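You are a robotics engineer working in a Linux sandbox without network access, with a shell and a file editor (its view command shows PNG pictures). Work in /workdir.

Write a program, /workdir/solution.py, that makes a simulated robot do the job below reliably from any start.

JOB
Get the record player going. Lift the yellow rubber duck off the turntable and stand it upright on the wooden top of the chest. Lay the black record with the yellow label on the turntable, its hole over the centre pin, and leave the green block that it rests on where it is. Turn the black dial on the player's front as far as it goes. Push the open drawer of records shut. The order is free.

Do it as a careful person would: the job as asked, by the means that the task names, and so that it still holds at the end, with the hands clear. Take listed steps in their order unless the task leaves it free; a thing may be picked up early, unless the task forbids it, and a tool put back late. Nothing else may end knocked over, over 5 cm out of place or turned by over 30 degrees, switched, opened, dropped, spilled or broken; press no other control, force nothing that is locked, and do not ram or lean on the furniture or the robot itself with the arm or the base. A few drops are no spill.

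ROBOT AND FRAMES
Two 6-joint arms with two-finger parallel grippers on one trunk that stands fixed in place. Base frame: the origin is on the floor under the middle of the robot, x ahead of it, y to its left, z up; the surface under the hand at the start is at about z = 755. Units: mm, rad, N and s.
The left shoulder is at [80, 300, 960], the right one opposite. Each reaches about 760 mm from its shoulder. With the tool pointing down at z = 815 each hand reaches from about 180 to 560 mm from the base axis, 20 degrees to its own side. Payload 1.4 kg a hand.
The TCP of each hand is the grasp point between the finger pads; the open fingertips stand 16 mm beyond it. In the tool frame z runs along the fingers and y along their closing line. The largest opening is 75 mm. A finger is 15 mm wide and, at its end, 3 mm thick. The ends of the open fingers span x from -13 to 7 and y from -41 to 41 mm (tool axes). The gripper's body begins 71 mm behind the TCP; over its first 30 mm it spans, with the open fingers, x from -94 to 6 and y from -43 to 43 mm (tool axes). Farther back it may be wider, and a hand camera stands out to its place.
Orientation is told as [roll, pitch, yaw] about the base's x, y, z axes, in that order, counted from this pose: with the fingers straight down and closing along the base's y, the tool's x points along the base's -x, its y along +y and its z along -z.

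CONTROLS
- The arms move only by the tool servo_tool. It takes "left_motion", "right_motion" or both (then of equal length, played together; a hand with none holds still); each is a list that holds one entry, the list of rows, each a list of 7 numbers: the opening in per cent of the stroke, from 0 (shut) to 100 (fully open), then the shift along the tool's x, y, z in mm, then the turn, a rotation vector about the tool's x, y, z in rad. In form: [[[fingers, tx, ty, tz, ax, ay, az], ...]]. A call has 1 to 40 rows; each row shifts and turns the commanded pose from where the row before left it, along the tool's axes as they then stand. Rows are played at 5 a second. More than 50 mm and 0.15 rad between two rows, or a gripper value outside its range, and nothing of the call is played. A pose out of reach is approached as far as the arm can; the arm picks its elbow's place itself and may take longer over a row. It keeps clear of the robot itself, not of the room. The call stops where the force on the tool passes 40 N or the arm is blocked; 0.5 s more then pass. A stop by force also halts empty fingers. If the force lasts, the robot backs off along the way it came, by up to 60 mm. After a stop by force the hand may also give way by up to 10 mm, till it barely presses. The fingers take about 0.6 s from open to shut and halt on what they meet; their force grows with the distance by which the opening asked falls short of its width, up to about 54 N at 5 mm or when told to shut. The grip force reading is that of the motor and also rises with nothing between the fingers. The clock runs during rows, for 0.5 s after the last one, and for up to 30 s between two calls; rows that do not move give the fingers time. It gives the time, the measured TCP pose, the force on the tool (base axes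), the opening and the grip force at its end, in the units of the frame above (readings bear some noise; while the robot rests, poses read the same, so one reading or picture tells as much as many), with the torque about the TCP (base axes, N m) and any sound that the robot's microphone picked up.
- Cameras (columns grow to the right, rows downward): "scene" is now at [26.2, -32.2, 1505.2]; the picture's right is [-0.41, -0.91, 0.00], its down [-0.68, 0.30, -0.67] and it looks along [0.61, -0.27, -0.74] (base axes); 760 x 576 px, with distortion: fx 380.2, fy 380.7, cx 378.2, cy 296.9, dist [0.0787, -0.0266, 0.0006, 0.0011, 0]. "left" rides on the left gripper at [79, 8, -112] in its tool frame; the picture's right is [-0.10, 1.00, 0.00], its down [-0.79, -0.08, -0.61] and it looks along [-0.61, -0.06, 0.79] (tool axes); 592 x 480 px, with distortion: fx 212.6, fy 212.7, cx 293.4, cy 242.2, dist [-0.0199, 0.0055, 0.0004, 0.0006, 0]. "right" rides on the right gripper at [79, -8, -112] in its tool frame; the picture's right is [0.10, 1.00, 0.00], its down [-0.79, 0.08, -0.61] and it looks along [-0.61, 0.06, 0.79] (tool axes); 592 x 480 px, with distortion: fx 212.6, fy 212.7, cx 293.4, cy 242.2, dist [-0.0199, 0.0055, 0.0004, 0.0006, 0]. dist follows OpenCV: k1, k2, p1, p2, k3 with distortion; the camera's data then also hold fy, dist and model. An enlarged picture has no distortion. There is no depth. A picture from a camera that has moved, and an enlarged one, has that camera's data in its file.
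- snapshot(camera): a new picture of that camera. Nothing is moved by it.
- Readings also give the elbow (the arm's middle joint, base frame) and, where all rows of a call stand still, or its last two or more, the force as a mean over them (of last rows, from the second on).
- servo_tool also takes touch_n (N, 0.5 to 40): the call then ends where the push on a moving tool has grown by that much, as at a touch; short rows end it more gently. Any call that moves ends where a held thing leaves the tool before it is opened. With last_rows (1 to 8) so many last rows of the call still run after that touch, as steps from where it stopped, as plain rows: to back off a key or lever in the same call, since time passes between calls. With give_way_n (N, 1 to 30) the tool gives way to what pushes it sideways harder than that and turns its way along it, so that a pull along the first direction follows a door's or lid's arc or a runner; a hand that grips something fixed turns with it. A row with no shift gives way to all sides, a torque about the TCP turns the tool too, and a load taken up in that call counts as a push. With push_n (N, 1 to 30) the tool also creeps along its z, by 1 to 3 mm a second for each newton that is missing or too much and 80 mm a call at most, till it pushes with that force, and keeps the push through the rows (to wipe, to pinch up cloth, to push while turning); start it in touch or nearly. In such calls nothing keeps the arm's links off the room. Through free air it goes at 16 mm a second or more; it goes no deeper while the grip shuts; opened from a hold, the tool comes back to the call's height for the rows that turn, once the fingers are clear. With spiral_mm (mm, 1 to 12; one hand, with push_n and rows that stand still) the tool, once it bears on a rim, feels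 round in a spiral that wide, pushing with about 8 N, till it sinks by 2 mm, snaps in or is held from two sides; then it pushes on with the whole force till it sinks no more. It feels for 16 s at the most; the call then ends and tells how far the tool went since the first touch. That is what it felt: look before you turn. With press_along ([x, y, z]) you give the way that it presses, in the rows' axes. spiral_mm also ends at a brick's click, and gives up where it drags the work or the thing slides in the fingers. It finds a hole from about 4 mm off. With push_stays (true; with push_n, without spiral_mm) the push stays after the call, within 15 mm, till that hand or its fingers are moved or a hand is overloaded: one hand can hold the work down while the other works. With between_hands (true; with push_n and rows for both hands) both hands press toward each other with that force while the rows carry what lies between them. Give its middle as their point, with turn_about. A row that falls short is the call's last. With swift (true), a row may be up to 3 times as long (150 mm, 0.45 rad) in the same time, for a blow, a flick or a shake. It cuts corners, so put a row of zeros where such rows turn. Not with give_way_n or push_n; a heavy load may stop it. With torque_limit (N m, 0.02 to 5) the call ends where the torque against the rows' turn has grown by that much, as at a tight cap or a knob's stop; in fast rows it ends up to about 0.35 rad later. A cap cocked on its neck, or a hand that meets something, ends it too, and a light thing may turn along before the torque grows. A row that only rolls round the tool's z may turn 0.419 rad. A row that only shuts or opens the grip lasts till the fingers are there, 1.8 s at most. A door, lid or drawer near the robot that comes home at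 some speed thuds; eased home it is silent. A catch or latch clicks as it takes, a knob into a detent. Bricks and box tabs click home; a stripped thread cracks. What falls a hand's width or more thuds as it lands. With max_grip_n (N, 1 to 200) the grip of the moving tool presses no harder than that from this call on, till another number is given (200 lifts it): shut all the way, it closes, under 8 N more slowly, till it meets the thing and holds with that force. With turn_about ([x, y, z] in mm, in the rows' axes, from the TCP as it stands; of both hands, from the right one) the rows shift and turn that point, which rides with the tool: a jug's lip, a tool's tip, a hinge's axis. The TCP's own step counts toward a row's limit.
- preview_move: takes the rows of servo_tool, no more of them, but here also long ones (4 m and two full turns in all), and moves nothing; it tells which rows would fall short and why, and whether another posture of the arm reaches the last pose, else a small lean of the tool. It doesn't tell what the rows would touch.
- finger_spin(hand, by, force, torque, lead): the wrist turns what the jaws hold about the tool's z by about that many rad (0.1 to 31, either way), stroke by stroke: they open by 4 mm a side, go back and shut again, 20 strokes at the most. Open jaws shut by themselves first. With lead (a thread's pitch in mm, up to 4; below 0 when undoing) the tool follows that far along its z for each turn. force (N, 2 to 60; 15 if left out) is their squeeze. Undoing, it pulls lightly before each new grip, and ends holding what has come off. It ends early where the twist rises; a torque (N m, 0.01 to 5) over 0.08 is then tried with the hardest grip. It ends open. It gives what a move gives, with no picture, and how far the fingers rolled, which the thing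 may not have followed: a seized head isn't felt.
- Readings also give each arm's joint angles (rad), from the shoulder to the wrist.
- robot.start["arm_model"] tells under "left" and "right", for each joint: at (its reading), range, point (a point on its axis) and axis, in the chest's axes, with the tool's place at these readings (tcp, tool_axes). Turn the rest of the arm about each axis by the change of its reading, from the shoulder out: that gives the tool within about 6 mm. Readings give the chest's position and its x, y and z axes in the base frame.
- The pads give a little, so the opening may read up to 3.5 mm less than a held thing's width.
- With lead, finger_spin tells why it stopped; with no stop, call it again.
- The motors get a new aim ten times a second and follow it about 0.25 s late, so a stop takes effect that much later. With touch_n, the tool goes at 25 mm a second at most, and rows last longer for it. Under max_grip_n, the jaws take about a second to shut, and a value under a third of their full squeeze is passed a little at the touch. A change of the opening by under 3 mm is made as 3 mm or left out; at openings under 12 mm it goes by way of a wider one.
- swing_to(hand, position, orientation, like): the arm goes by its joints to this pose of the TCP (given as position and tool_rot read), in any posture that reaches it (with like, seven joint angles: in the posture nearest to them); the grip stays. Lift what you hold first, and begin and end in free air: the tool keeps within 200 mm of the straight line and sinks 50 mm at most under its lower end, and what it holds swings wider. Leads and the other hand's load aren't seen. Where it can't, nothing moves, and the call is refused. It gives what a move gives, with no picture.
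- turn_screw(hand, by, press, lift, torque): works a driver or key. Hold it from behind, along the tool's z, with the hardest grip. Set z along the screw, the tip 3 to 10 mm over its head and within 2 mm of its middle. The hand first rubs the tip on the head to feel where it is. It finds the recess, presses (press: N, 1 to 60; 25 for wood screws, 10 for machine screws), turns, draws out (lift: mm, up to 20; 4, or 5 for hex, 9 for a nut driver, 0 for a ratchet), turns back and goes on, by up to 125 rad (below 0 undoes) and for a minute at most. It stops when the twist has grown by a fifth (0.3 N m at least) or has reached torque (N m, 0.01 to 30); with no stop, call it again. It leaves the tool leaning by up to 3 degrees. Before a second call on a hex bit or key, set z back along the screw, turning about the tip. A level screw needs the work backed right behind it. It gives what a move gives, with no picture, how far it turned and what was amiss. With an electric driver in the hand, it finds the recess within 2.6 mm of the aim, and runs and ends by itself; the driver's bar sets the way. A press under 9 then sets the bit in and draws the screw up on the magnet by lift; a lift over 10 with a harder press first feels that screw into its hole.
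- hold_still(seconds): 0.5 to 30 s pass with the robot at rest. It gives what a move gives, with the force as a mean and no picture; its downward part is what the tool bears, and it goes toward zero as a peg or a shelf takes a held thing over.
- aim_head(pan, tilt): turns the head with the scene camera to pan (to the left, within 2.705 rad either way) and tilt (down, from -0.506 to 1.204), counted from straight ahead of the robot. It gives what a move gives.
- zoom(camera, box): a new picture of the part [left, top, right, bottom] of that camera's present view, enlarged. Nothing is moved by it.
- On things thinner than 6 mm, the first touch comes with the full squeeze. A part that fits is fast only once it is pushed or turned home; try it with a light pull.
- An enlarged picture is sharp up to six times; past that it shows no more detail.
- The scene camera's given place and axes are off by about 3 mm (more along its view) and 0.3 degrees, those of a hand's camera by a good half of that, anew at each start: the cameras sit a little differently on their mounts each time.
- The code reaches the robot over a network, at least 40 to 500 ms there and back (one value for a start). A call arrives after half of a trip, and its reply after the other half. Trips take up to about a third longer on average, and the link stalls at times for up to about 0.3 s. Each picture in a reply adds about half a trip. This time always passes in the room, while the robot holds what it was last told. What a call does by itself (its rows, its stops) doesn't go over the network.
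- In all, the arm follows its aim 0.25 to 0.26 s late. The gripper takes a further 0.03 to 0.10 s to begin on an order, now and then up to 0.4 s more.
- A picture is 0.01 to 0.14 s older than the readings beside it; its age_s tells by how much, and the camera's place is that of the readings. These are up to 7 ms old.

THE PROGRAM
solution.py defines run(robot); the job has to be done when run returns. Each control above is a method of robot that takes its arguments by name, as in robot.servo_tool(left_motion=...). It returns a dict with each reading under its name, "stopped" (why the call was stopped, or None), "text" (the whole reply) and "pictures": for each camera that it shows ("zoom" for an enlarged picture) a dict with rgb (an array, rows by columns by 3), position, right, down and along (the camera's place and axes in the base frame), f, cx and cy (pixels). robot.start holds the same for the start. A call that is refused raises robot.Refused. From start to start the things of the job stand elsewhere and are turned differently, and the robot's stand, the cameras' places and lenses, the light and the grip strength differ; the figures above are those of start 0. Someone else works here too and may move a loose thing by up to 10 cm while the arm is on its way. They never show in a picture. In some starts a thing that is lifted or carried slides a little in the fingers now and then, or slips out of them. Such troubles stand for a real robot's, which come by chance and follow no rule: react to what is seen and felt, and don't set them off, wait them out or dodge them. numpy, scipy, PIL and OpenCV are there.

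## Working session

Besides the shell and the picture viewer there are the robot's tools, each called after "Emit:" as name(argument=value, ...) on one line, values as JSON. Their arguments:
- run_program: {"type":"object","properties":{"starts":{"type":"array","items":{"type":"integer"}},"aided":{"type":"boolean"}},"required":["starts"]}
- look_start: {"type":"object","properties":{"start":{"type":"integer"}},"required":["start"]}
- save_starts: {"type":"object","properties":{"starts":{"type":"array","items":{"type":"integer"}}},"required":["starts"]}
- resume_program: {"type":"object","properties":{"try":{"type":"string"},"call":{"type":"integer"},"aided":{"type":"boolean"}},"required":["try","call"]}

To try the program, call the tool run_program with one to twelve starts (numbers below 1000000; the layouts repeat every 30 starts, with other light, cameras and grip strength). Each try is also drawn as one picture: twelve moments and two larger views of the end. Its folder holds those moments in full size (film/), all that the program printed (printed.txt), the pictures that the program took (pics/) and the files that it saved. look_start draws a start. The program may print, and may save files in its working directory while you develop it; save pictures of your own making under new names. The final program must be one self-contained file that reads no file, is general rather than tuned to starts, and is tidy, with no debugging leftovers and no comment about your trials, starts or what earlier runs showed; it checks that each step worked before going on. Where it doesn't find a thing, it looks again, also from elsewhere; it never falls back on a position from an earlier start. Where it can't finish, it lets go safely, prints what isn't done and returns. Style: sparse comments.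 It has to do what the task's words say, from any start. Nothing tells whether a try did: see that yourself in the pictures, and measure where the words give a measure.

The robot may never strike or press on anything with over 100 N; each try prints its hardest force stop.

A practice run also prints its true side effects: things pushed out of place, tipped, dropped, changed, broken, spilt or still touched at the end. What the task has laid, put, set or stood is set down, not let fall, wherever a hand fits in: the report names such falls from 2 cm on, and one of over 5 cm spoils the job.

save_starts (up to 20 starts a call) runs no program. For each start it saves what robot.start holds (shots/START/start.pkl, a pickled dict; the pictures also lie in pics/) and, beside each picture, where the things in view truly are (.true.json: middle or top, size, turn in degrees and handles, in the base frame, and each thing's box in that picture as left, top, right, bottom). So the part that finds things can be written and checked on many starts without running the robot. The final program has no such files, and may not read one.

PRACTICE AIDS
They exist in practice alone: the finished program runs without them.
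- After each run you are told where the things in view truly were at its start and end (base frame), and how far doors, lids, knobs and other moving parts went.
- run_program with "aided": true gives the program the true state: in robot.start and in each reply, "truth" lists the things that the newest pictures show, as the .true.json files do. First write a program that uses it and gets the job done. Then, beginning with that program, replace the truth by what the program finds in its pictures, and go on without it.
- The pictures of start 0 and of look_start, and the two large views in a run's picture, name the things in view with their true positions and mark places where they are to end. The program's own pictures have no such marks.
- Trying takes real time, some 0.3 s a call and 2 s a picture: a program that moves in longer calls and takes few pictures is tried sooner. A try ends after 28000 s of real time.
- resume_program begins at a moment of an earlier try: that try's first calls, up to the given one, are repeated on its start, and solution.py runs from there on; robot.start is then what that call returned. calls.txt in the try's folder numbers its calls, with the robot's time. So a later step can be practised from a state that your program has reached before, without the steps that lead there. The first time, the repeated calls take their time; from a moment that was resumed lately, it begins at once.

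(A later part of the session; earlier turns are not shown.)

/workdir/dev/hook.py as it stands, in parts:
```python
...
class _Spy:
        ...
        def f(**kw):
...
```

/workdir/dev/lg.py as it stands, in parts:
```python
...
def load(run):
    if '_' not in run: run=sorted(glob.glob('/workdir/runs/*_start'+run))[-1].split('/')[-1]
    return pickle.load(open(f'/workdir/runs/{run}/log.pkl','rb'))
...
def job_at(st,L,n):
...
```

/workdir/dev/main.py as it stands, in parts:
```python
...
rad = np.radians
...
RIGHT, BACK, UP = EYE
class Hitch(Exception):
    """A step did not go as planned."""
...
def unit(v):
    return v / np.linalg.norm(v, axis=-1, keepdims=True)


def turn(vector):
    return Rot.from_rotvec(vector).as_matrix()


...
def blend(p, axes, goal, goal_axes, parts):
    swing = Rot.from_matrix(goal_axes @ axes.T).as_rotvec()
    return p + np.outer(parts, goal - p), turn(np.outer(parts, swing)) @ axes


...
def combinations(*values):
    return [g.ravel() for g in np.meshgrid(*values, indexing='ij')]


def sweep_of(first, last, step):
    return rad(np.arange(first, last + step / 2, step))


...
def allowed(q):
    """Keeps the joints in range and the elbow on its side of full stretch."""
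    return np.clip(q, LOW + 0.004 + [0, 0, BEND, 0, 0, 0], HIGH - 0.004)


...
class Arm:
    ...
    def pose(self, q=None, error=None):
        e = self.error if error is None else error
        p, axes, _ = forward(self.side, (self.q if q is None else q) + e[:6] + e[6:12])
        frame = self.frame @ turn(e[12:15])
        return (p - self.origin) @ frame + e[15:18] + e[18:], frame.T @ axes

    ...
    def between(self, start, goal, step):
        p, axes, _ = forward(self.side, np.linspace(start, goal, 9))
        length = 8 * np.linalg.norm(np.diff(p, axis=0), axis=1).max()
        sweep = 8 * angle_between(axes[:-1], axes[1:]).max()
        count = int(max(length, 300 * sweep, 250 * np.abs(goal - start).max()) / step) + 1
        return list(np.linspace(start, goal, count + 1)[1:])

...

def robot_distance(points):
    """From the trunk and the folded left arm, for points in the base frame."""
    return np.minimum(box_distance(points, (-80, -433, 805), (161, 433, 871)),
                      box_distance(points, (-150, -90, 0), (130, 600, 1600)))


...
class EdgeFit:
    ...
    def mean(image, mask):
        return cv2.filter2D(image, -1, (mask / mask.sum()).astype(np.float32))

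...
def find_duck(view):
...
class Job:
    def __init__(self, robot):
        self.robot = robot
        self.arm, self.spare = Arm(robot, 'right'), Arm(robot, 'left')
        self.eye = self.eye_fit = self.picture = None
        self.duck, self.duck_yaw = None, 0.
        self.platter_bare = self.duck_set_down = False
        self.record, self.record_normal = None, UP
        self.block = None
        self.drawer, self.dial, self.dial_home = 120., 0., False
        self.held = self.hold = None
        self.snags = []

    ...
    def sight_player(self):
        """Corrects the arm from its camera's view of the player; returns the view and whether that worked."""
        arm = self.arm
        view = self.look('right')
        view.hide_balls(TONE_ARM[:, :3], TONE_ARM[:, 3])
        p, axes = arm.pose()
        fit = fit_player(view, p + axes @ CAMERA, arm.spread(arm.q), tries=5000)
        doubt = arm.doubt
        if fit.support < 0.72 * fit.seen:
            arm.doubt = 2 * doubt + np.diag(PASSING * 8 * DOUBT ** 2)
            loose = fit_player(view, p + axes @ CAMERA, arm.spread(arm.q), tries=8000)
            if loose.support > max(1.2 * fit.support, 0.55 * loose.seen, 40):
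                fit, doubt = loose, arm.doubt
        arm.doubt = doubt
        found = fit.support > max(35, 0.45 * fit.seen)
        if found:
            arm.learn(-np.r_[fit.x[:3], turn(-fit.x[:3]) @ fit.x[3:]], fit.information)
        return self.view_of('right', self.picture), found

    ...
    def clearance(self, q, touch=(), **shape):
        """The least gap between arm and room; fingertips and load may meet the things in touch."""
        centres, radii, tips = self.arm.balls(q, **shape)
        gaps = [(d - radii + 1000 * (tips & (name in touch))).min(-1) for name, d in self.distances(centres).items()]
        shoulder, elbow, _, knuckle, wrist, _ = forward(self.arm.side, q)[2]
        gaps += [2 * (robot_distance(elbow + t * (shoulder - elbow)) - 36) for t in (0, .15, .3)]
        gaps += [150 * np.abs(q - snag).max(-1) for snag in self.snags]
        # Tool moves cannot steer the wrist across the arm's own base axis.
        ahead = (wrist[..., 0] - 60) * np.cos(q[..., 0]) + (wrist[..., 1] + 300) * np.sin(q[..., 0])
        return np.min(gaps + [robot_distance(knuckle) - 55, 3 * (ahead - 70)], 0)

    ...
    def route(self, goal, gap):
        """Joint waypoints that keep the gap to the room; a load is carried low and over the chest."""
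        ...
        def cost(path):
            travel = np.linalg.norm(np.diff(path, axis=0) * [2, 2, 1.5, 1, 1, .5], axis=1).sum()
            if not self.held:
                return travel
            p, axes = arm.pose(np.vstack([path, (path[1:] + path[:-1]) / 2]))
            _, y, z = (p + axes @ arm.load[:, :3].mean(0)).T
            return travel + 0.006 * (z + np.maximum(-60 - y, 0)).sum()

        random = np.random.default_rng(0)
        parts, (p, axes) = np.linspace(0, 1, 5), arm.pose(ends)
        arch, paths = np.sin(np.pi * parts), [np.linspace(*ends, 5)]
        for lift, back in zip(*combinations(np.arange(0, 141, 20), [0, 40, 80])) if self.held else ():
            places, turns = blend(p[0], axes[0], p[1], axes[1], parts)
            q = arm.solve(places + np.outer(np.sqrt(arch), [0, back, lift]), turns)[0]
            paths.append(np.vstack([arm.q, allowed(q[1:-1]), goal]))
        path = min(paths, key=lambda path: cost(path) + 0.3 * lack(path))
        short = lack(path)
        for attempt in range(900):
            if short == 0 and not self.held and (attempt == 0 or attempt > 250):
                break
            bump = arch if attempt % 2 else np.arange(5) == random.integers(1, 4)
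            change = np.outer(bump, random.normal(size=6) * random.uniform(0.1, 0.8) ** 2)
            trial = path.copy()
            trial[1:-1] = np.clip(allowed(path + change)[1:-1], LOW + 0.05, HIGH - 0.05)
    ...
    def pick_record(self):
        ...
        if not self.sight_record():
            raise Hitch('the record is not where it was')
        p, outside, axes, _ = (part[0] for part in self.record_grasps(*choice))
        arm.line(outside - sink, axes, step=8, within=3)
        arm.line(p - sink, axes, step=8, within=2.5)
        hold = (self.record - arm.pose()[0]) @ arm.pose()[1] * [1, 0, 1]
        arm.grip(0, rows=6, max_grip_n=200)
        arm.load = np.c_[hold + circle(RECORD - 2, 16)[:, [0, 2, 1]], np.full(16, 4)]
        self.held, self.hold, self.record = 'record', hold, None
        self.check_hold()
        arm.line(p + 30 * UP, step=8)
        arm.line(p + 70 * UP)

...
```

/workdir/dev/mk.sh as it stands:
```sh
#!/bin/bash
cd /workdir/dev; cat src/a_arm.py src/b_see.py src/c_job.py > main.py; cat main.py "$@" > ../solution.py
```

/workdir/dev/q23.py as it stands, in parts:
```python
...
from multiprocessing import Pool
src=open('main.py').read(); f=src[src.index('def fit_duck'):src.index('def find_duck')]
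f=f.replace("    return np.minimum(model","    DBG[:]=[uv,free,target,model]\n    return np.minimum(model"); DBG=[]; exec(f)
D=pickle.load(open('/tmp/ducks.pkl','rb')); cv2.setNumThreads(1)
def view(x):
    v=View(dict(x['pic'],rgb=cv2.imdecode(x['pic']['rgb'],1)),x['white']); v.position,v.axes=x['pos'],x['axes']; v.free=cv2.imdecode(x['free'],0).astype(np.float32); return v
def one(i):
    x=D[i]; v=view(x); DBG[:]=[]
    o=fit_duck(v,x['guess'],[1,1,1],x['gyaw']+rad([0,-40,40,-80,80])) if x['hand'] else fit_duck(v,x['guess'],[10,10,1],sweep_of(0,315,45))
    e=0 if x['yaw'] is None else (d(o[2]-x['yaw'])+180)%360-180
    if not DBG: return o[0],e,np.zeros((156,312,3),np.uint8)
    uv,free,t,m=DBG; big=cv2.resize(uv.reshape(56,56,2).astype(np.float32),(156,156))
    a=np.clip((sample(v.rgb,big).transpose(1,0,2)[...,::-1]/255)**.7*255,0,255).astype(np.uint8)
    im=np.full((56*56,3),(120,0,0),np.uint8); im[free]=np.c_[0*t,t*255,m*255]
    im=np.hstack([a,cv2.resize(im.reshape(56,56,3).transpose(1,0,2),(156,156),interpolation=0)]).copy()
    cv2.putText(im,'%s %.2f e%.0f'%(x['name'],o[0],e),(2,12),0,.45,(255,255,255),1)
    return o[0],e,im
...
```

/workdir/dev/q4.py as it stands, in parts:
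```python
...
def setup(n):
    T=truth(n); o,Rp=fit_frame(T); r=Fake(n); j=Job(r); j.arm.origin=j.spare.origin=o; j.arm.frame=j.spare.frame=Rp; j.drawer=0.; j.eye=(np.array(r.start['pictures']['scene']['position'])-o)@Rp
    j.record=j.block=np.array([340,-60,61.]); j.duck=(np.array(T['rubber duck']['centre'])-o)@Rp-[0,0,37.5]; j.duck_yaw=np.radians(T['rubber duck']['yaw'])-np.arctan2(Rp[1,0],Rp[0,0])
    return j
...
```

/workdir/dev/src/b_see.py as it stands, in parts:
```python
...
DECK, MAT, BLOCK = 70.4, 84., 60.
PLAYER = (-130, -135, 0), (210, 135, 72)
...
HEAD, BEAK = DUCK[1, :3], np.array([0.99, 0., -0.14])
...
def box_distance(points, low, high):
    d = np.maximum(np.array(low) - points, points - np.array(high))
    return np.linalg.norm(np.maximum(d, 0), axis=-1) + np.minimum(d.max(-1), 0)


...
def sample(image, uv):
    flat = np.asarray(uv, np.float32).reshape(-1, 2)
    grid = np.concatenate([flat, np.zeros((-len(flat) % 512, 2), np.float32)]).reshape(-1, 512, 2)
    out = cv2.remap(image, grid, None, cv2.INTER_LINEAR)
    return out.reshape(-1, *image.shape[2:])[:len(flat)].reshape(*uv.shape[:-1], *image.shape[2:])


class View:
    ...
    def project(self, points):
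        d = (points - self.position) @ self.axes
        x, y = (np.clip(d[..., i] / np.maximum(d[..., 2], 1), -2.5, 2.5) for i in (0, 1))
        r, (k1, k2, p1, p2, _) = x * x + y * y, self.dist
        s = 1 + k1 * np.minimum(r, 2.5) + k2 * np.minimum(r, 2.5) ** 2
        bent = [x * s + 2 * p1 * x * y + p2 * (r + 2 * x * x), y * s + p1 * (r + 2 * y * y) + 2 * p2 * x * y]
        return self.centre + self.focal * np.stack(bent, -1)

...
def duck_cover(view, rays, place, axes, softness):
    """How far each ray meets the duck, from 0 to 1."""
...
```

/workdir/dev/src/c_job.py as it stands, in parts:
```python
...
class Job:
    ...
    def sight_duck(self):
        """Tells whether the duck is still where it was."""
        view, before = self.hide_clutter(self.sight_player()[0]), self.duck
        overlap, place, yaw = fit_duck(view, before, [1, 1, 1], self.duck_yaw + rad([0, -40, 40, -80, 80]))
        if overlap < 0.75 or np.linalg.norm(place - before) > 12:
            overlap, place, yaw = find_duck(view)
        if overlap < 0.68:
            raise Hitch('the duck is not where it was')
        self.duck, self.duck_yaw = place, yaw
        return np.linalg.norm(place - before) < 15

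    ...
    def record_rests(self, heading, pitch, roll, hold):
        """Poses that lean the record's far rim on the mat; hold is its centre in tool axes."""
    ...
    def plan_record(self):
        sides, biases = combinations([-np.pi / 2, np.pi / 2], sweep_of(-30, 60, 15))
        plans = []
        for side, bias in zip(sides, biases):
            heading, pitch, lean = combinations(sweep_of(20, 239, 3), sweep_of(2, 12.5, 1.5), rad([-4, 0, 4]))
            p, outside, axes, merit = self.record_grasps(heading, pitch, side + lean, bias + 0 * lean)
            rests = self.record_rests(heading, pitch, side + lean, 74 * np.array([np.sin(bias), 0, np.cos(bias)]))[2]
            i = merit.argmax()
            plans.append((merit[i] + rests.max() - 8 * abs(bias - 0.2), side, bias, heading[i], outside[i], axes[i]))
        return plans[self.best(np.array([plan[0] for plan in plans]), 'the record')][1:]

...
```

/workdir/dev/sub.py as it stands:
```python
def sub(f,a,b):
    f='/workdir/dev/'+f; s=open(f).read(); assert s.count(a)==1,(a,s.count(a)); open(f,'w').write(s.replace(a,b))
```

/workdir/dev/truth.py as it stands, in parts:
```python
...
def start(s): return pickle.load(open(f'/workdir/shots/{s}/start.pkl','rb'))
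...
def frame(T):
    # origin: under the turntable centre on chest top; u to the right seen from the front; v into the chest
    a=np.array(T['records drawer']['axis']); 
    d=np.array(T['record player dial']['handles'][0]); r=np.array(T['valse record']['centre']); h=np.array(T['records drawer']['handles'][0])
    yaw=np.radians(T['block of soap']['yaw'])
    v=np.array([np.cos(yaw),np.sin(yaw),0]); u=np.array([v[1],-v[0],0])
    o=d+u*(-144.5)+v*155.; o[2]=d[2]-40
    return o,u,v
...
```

View /workdir/dev/t.jpg

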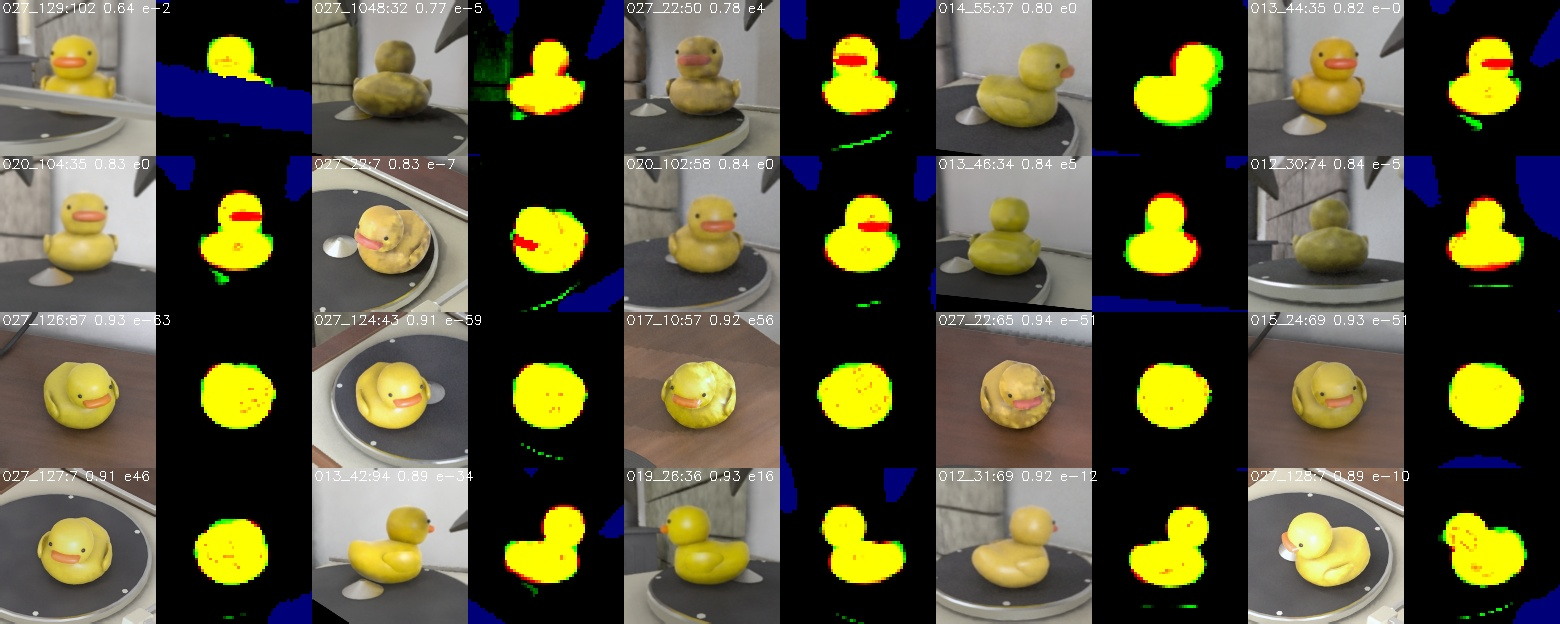

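```bash
cd /workdir/dev; cat > e2.py <<'EOF'
from sub import sub
B='src/b_see.py'; C='src/c_job.py'
s=open(B).read()
a=s.index('def fit_duck'); b=s.index('def find_duck')
s=s[:a]+'''def duck_patch(view, uv, free):
    """Tells for a grid of pixels how far each shows the duck, and which show its beak."""
    yellow, chroma, rgb = (sample(image, uv) for image in (view.yellow, view.chroma, view.rgb))
    ground, level = np.percentile(yellow * free, [45, 95])
    pure, strong = (yellow - ground) / (level - ground + 1e-6), chroma / (np.percentile(chroma * free, 95) + 1e-6)
    duck = np.clip(4 * np.minimum(pure - 0.52, strong - 0.38) + 0.5, 0, 1)
    body = duck > 0.5
    if level < max(0.25, ground + 0.05) or not body.any():
        return None
    red, green = rgb[..., 0], rgb[..., 1]
    enclosed = binary_closing(np.pad(body, 12), np.ones((3, 3)), 8)[12:-12, 12:-12]
    glare = enclosed & (green >= np.percentile(green[body], 60))
    hue = green / (red + 1)
    beak = enclosed & free & (hue < np.median(hue[body]) - 0.15) & (red > 0.7 * np.median(red[body]))
    return np.where(binary_fill_holes(body | glare | beak) & ~body, 1, duck), beak


def fit_duck(view, guess, sigma, yaws, least_area=330):
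    """Fits the upright duck to the yellow outline and the red beak around guess; returns overlap, place, yaw."""
    middle = guess + 35 * UP
    sight = unit(middle - view.position)
    across = unit(np.cross(sight, UP))
    steps = np.linspace(-75, 75, 56)[:, None]
    points = middle + (steps * across)[:, None] + steps * np.cross(sight, across)
    uv, rays = view.project(points), unit(points - view.position)
    free = sample(view.free, uv) > 0.99
    if guess[2] < DECK / 2:
        free &= box_distance(points[:, :, None] - np.outer(np.arange(20, 200, 8), sight), *PLAYER).min(2) > 5
    patch = duck_patch(view, uv, free)
    if patch is None:
        return 0., guess, 0.
    target, beak_rays, rays = patch[0][free], rays[patch[1]], rays[free]
    beak_ray = unit(np.median(beak_rays, 0)) if len(beak_rays) > 10 else np.zeros(3)

    def cover(x, softness):
        return duck_cover(view, rays, guess + x[:3], turn(x[3] * UP), softness)

    def misfit(x, softness):
        beak = guess + x[:3] + turn(x[3] * UP) @ (HEAD + 21 * BEAK)
        miss = np.cross(beak - view.position, beak_ray)
        return np.r_[cover(x, softness) - target, x[:3] / sigma, 4 * miss / np.sqrt(miss @ miss + 200)]

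    def solve(x, softness):
        return least_squares(misfit, x, x_scale=[1, 1, 1, .05], max_nfev=12, args=(softness,))

    rough = sorted((solve(np.array([0, 0, 0, yaw]), 3.) for yaw in yaws), key=lambda r: r.cost)
    x = min((solve(r.x, 1.5) for r in rough[:3]), key=lambda r: r.cost).x
    model = cover(x, 1.)
    return np.minimum(model, target).sum() / max(np.maximum(model, target).sum(), least_area), guess + x[:3], x[3]


'''+s[b:]
open(B,'w').write(s)
sub(C,"self.duck_yaw + rad([0, -40, 40, -80, 80]))","self.duck_yaw + rad([0, -40, 40, -80, 80]), 150)")
EOF
python e2.py; ./mk.sh hook.py; sed -i 's/rad(\[0,-40,40,-80,80\]))/rad([0,-40,40,-80,80]),150)/; s/DBG\[:\]=\[uv,free,target,model\]/DBG[:]=[uv,free.ravel(),target,model,patch[1][free]]/; s/uv,free,t,m=DBG/uv,free,t,m,bk=DBG/; s/np.c_\[0\*t,/np.c_[255*bk,/' q23.py; export OMP_NUM_THREADS=1; python q23.py
```

```text
hand 0 overlap [86.6 88.2 88.7 90.1 91.5] yaw [ 3.5  5.6  7.8  8.7 10.2]
hand 1 overlap [76.9 81.5 85.1 88.1 91.8] yaw [ 2.2  7.9 14.9 16.  34.1]
```

View /workdir/dev/t.jpg

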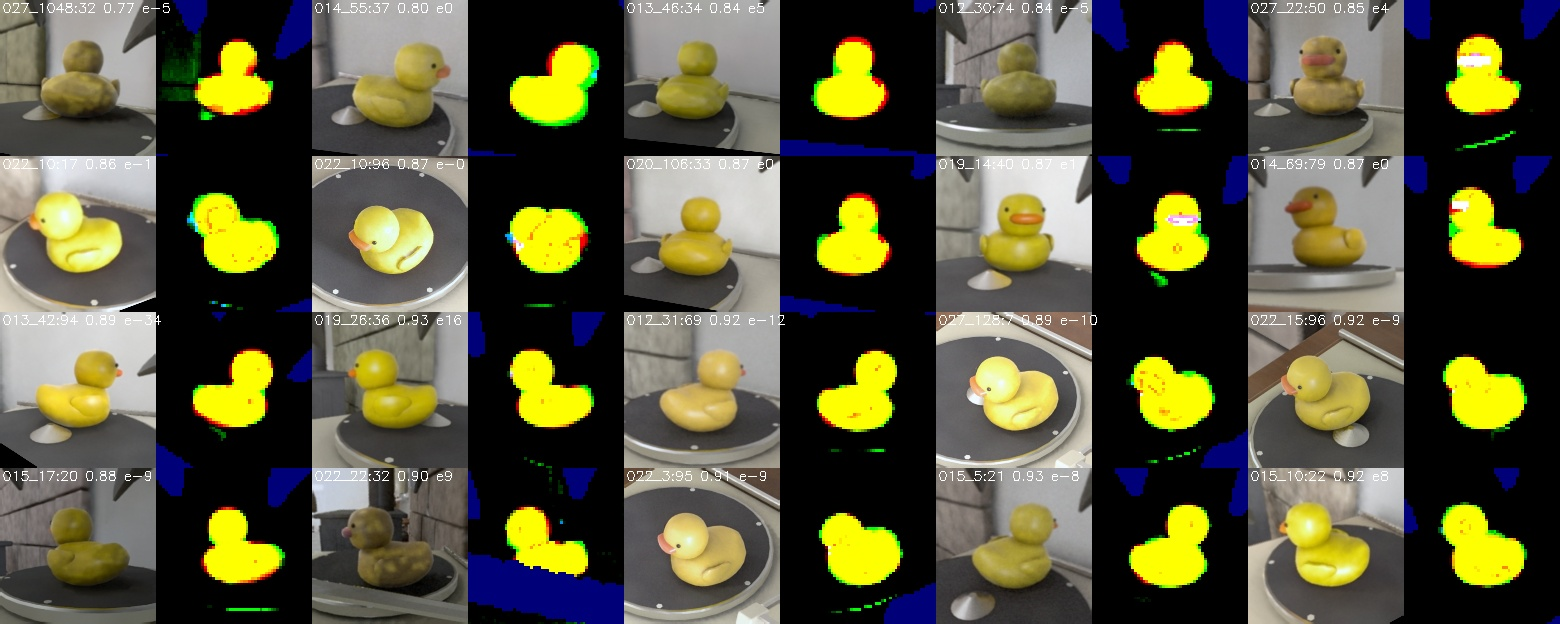

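```bash
cd /workdir/dev; cat > e3.py <<'EOF'
from sub import sub
B='src/b_see.py'; C='src/c_job.py'
sub(C,"""        overlap, place, yaw = fit_duck(view, before, [1, 1, 1], self.duck_yaw + rad([0, -40, 40, -80, 80]), 150)
        if overlap < 0.75 or np.linalg.norm(place - before) > 12:
            overlap, place, yaw = find_duck(view)
        if overlap < 0.68:
            raise Hitch('the duck is not where it was')
        self.duck, self.duck_yaw = place, yaw
        return np.linalg.norm(place - before) < 15
""","""        found = fit_duck(view, before, [1, 1, 1], self.duck_yaw + sweep_of(-80, 80, 40), least_area=150)
        if found[0] < 0.75 or np.linalg.norm(found[1] - before) > 12:
            found = max(found, find_duck(view), key=lambda f: f[0])
        if found[0] < 0.66:
            raise Hitch('the duck is not where it was')
        _, self.duck, self.duck_yaw = found
        return np.linalg.norm(self.duck - before) < 15
""")
sub(B,'''def robot_distance(points):''','''def rod_distance(points, start, end):
    offset, along = points - start[..., None, :], (end - start)[..., None, :]
    part = np.clip((offset * along).sum(-1) / (along ** 2).sum(-1), 0, 1)
    return np.linalg.norm(offset - part[..., None] * along, axis=-1)


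def robot_distance(points):''')
sub(C,"""        gaps += [150 * np.abs(q - snag)""","""        hand, size = self.arm.origin + centres[..., radii < 35, :] @ self.arm.frame.T, radii[radii < 35]
        gaps += [2 * (rod_distance(hand, shoulder, end) - size - 38).min(-1) for end in (elbow, shoulder - 90 * UP)]
        gaps += [150 * np.abs(q - snag)""")
sub(C,"""            travel = np.linalg.norm(np.diff(path, axis=0) * [2, 2, 1.5, 1, 1, .5], axis=1).sum()
            if not self.held:
                return travel
            p, axes = arm.pose(np.vstack([path, (path[1:] + path[:-1]) / 2]))
            _, y, z = (p + axes @ arm.load[:, :3].mean(0)).T
            return travel + 0.006 * (z + np.maximum(-60 - y, 0)).sum()
""","""            travel = np.linalg.norm(np.diff(path, axis=0) * [2, 2, 1.5, 1, 1, .5], axis=1)
            if not self.held:
                return travel.sum()
            p, axes = arm.pose(np.linspace(path[:-1], path[1:], 4))
            _, y, z = (p + axes @ arm.load[:, :3].mean(0)).T
            return travel @ (np.maximum(z - 40, 30) + np.maximum(-60 - y, 0)).mean(1) / 120
""")
sub(C,"        self.held = self.hold = None\n","        self.held = self.hold = self.label_up_roll = None\n")
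sub(C,"        self.held, self.hold, self.record = 'record', hold, None\n","        self.held, self.hold, self.label_up_roll, self.record = 'record', hold, side, None\n")
sub(C,"""        arm = self.arm
        side = np.pi / 2 * np.sign(arm.pose()[1][2, 1])
""","""        arm, side = self.arm, self.label_up_roll
""")
EOF
cp main.py main_old.py; python e3.py; ./mk.sh hook.py; cat > q24.py <<'EOF'
from lg import *
import os,time
exec(open(sys.argv[1]).read())
for r in sys.argv[2:]:
    st,L=load(r); o=[]
    for what,tag in (('duck','go<move_duck'),('record','go<show_record')):
        ns=[n for n,l in enumerate(L,1) if l[0]=='servo_tool' and l[3].startswith(tag)]
        ns=[n for k,n in enumerate(ns) if n==ns[0]+k]
        if not ns: continue
        j=job_at(st,L,ns[0]-1); j.arm.load=L[ns[0]-1][4]['load']; j.held=what; goal=job_at(st,L,ns[-1]).arm.q
        setattr(j,what,None); t=time.time()
        try: P=np.array([j.arm.q]+j.route(goal,22 if what=='duck' else 25))
        except Hitch: o.append(what+' NO WAY'); continue
        q=np.array(sum([j.arm.between(a,b,18) for a,b in zip(P,P[1:])],[])); p,A=j.arm.pose(q); c=p+A@j.arm.load[:,:3].mean(0)
        o.append('%s rows %3d zmax %3.0f ymin %4.0f tilt %3.0f gap %2.0f t%.0f'%(what,len(q),c[:,2].max(),c[:,1].min(),d(np.arccos((A@A[0,2])[:,2].min())),j.clearance(q).min(),time.time()-t))
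    print('%-4s'%r,*o)
EOF
export OMP_NUM_THREADS=1; R="32 45 48 57 59 108 111 125 100 120 121 123 126 127 128 107"; (python q24.py main_old.py $R > /tmp/a.txt 2>&1 &  python q24.py main.py $R > /tmp/b.txt 2>&1; wait); cat /tmp/a.txt; echo; cat /tmp/b.txt
```

```text
32   duck rows  26 zmax 190 ymin  -18 tilt   7 gap 22 t1 record rows 135 zmax 283 ymin  -64 tilt 152 gap 18 t13
45   duck rows  28 zmax 183 ymin    9 tilt  11 gap 22 t2 record rows 126 zmax 298 ymin  -78 tilt 151 gap 25 t8
48   duck rows  32 zmax 183 ymin   33 tilt   7 gap 22 t2 record rows 128 zmax 269 ymin  -61 tilt 160 gap 11 t15
57   duck rows  32 zmax 187 ymin   -6 tilt   9 gap 25 t2 record rows 121 zmax 293 ymin  -63 tilt 159 gap 25 t5
59   duck rows  25 zmax 196 ymin  -34 tilt   7 gap 22 t1 record rows  59 zmax 222 ymin  -63 tilt  17 gap 26 t4
108  duck rows  37 zmax 181 ymin   40 tilt  18 gap 21 t2 record rows 123 zmax 284 ymin  -60 tilt 149 gap 17 t13
111  duck rows  28 zmax 187 ymin  -22 tilt   7 gap 23 t2 record rows 112 zmax 230 ymin  -60 tilt 164 gap 26 t6
125  duck rows  32 zmax 151 ymin   54 tilt   9 gap 22 t2 record rows 130 zmax 258 ymin  -62 tilt 170 gap 22 t6
100  duck rows  32 zmax 195 ymin  -34 tilt   6 gap 22 t2 record rows  31 zmax 187 ymin  -40 tilt  13 gap 25 t3
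120  duck rows  28 zmax 199 ymin  -72 tilt  13 gap 18 t2 record rows  41 zmax 213 ymin  -44 tilt  16 gap 25 t3
121  duck rows  54 zmax 237 ymin  -41 tilt  48 gap 16 t3 record rows  38 zmax 185 ymin  -64 tilt   9 gap 26 t3
123  duck rows  41 zmax 207 ymin  -48 tilt  31 gap 16 t3 record rows  38 zmax 195 ymin  -49 tilt  14 gap 25 t3
126  duck rows  27 zmax 193 ymin  -22 tilt  11 gap 21 t2 record rows  25 zmax 179 ymin  -51 tilt   3 gap 25 t2
127  duck rows  32 zmax 195 ymin   -4 tilt  12 gap 22 t2 record rows  38 zmax 224 ymin  -65 tilt  10 gap 25 t3
128  duck rows  41 zmax 216 ymin  -73 tilt  29 gap 17 t2 record rows  44 zmax 202 ymin  -48 tilt  15 gap 25 t3
107  duck rows  54 zmax 208 ymin  -33 tilt  23 gap 10 t3 record rows  35 zmax 192 ymin  -47 tilt  14 gap 25 t3

32   duck rows  26 zmax 190 ymin  -18 tilt   7 gap 22 t1 record rows 135 zmax 283 ymin  -64 tilt 152 gap 18 t13
45   duck rows  28 zmax 183 ymin    9 tilt  11 gap 22 t2 record rows 126 zmax 298 ymin  -78 tilt 151 gap 25 t8
48   duck rows  32 zmax 183 ymin   33 tilt   7 gap 22 t2 record rows 128 zmax 269 ymin  -61 tilt 160 gap 11 t15
57   duck rows  32 zmax 187 ymin   -6 tilt   9 gap 25 t2 record rows 121 zmax 293 ymin  -63 tilt 159 gap 25 t5
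59   duck rows  25 zmax 196 ymin  -34 tilt   7 gap 22 t1 record rows  59 zmax 222 ymin  -63 tilt  17 gap 26 t4
108  duck rows  37 zmax 181 ymin   40 tilt  18 gap 21 t2 record rows 123 zmax 284 ymin  -60 tilt 149 gap 17 t13
111  duck rows  28 zmax 187 ymin  -22 tilt   7 gap 23 t2 record rows 112 zmax 230 ymin  -60 tilt 164 gap 26 t6
125  duck rows  32 zmax 151 ymin   54 tilt   9 gap 22 t2 record rows 130 zmax 258 ymin  -62 tilt 170 gap 22 t6
100  duck rows  32 zmax 195 ymin  -34 tilt   6 gap 22 t2 record rows  31 zmax 187 ymin  -40 tilt  13 gap 25 t3
120  duck rows  28 zmax 199 ymin  -72 tilt  13 gap 18 t2 record rows  41 zmax 213 ymin  -44 tilt  16 gap 25 t3
121  duck rows  54 zmax 237 ymin  -41 tilt  48 gap 16 t3 record rows  38 zmax 185 ymin  -64 tilt   9 gap 26 t3
123  duck rows  41 zmax 207 ymin  -48 tilt  31 gap 16 t2 record rows  38 zmax 195 ymin  -49 tilt  14 gap 25 t3
126  duck rows  27 zmax 193 ymin  -22 tilt  11 gap 21 t2 record rows  25 zmax 179 ymin  -51 tilt   3 gap 25 t2
127  duck rows  32 zmax 195 ymin   -4 tilt  12 gap 22 t2 record rows  38 zmax 224 ymin  -65 tilt  10 gap 25 t3
128  duck rows  41 zmax 216 ymin  -73 tilt  29 gap 17 t2 record rows  44 zmax 202 ymin  -48 tilt  15 gap 25 t3
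107  duck rows  54 zmax 208 ymin  -33 tilt  23 gap 10 t3 record rows  35 zmax 192 ymin  -47 tilt  14 gap 25 t3
```

```bash
cd /workdir/dev; cat > e4.py <<'EOF'
from sub import sub
C='src/c_job.py'
sub(C,"""            return travel @ (np.maximum(z - 40, 30) + np.maximum(-60 - y, 0)).mean(1) / 120
""","""            upright = (axes[..., 2, :] @ axes[0, 0, 2]).T
            return travel @ (np.maximum(z - 40, 30) + np.maximum(-60 - y, 0) + 80 * (1 - upright)).mean(1) / 120
""")
sub(C,"""        for lift, back in zip(*combinations(np.arange(0, 141, 20), [0, 40, 80])) if self.held else ():
            places, turns = blend(p[0], axes[0], p[1], axes[1], parts)
            q = arm.solve(places + np.outer(np.sqrt(arch), [0, back, lift]), turns)[0]
            paths.append(np.vstack([arm.q, allowed(q[1:-1]), goal]))
""","""        for places, turns in (blend(p[0], axes[0], p[1], axes[1], parts), arm.pose(paths[0])) if self.held else ():
            for lift, back in zip(*combinations(np.arange(0, 241, 20), [0, 40, 80])):
                q = arm.solve(places + np.outer(np.sqrt(arch), [0, back, lift]), turns)[0]
                paths.append(np.vstack([arm.q, allowed(q[1:-1]), goal]))
""")
EOF
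python e4.py; ./mk.sh hook.py; export OMP_NUM_THREADS=1; (python q24.py main.py 32 45 48 57 59 108 111 125 > /tmp/a.txt 2>&1 &  python q24.py main.py 100 120 121 123 126 127 128 107 > /tmp/b.txt 2>&1; wait); cat /tmp/a.txt; cat /tmp/b.txt
```

```text
32   duck rows  26 zmax 190 ymin  -18 tilt   7 gap 22 t2 record rows 115 zmax 228 ymin  -64 tilt 108 gap 25 t8
45   duck rows  27 zmax 169 ymin   11 tilt   7 gap 24 t2 record rows 107 zmax 221 ymin  -65 tilt  95 gap 25 t6
48   duck rows  32 zmax 183 ymin   33 tilt   7 gap 22 t2 record rows 103 zmax 230 ymin  -61 tilt  80 gap 15 t7
57   duck rows  32 zmax 187 ymin   -6 tilt   9 gap 25 t2 record rows 129 zmax 225 ymin  -63 tilt 155 gap 25 t6
59   duck rows  25 zmax 196 ymin  -34 tilt   7 gap 22 t2 record rows  59 zmax 222 ymin  -63 tilt  17 gap 25 t5
108  duck rows  36 zmax 187 ymin   40 tilt  16 gap 22 t2 record rows 107 zmax 231 ymin  -60 tilt  90 gap 23 t8
111  duck rows  28 zmax 187 ymin  -22 tilt   7 gap 23 t2 record rows 104 zmax 246 ymin  -60 tilt 141 gap 26 t5
125  duck rows  33 zmax 170 ymin   53 tilt  21 gap 22 t3 record rows 121 zmax 272 ymin  -62 tilt 165 gap 22 t6
100  duck rows  33 zmax 195 ymin  -34 tilt   6 gap 22 t2 record rows  39 zmax 198 ymin  -38 tilt  12 gap 26 t3
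120  duck rows  28 zmax 199 ymin  -72 tilt  13 gap 18 t2 record rows  37 zmax 208 ymin  -44 tilt  19 gap 25 t3
121  duck rows  45 zmax 233 ymin  -30 tilt  22 gap 15 t3 record rows  42 zmax 188 ymin  -94 tilt  13 gap 25 t4
123  duck rows  45 zmax 244 ymin  -42 tilt  27 gap 14 t2 record rows  39 zmax 212 ymin -110 tilt  11 gap 26 t4
126  duck rows  27 zmax 193 ymin  -22 tilt  11 gap 21 t2 record rows  25 zmax 179 ymin  -51 tilt   3 gap 25 t3
127  duck rows  32 zmax 195 ymin   -4 tilt  12 gap 22 t2 record rows  40 zmax 226 ymin  -86 tilt  15 gap 26 t4
128  duck rows  47 zmax 249 ymin  -46 tilt  28 gap 13 t3 record rows  44 zmax 202 ymin  -48 tilt  15 gap 25 t4
107  duck rows  42 zmax 238 ymin  -47 tilt  25 gap  8 t2 record rows  35 zmax 191 ymin  -46 tilt  14 gap 26 t4
```

```bash
cd /workdir/dev; cat > e5.py <<'EOF'
from sub import sub
C='src/c_job.py'
sub(C,"""            rests = self.record_rests(heading, pitch, side + lean, 74 * np.array([np.sin(bias), 0, np.cos(bias)]))[2]
            i = merit.argmax()
            plans.append((merit[i] + rests.max() - 8 * abs(bias - 0.2), side, bias, heading[i], outside[i], axes[i]))
""","""            hold = 74 * np.array([np.sin(bias), 0, np.cos(bias)])
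            rest, rest_axes, ease = self.record_rests(heading, pitch, side + lean, hold)
            k = ease.argmax()
            twist = self.arm.solve(p, axes)[0][:, 5] - self.arm.solve(rest[k], rest_axes[k])[0][5]
            merit += ease[k] - 8 * abs(bias - 0.2) - 8 * np.maximum(np.abs(twist) - 1.5, 0)
            i = merit.argmax()
            plans.append((merit[i], side, bias, heading[i], outside[i], axes[i]))
""")
sub(C,"""        sides, biases = combinations([-np.pi / 2, np.pi / 2], sweep_of(-30, 60, 15))
        plans = []
        for side, bias in zip(sides, biases):
            heading, pitch, lean = combinations(sweep_of(20, 239, 3), sweep_of(2, 12.5, 1.5), rad([-4, 0, 4]))
""","""        heading, pitch, lean = combinations(sweep_of(20, 239, 3), sweep_of(2, 12.5, 1.5), rad([-4, 0, 4]))
        plans = []
        for side, bias in zip(*combinations([-np.pi / 2, np.pi / 2], sweep_of(-30, 60, 15))):
""")
EOF
python e5.py; ./mk.sh hook.py; sed -i "s/^_wrap(_G,'fit_label'.*$//" hook.py; ./mk.sh hook.py; cat > q25.py <<'EOF'
from q4 import *
for n in ss[int(sys.argv[1])::2]:
    j=setup(n); j.drawer=0.; j.duck=np.array([330,150,0.]); j.platter_bare=True
    s,b,h,o,A=j.plan_record(); print(n,'%.0f/%.0f/%.0f'%(d(s),d(b),d(h)),end=';  ')
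EOF
(python q25.py 0 > /tmp/a.txt 2>&1 &  python q25.py 1 > /tmp/b.txt 2>&1; wait); cat /tmp/a.txt /tmp/b.txt
```

```text
[31]0 90/15/167;  [-15]2 -90/-15/173;  [25]4 -90/15/104;  [25]6 -90/15/104;  [25]8 -90/15/101;  [34]10 90/15/131;  [27]12 -90/15/101;  [23]14 -90/15/101;  [25]16 -90/15/107;  [-22]18 -90/-30/164;  [7]21 90/30/158;  [24]23 -90/15/104;  [27]25 -90/15/101;  [14]27 90/15/161;  [8]29 90/30/149;  [21]1 -90/15/107;  [23]3 90/0/179;  [19]5 -90/0/74;  [24]7 -90/15/110;  [27]9 -90/15/98;  [3]11 90/-30/218;  [27]13 -90/15/98;  [-6]15 90/45/158;  [25]17 90/0/173;  [28]20 -90/15/95;  [26]22 -90/15/107;  [25]24 -90/15/95;  [25]26 -90/15/98;  [23]28 -90/15/107;  
```

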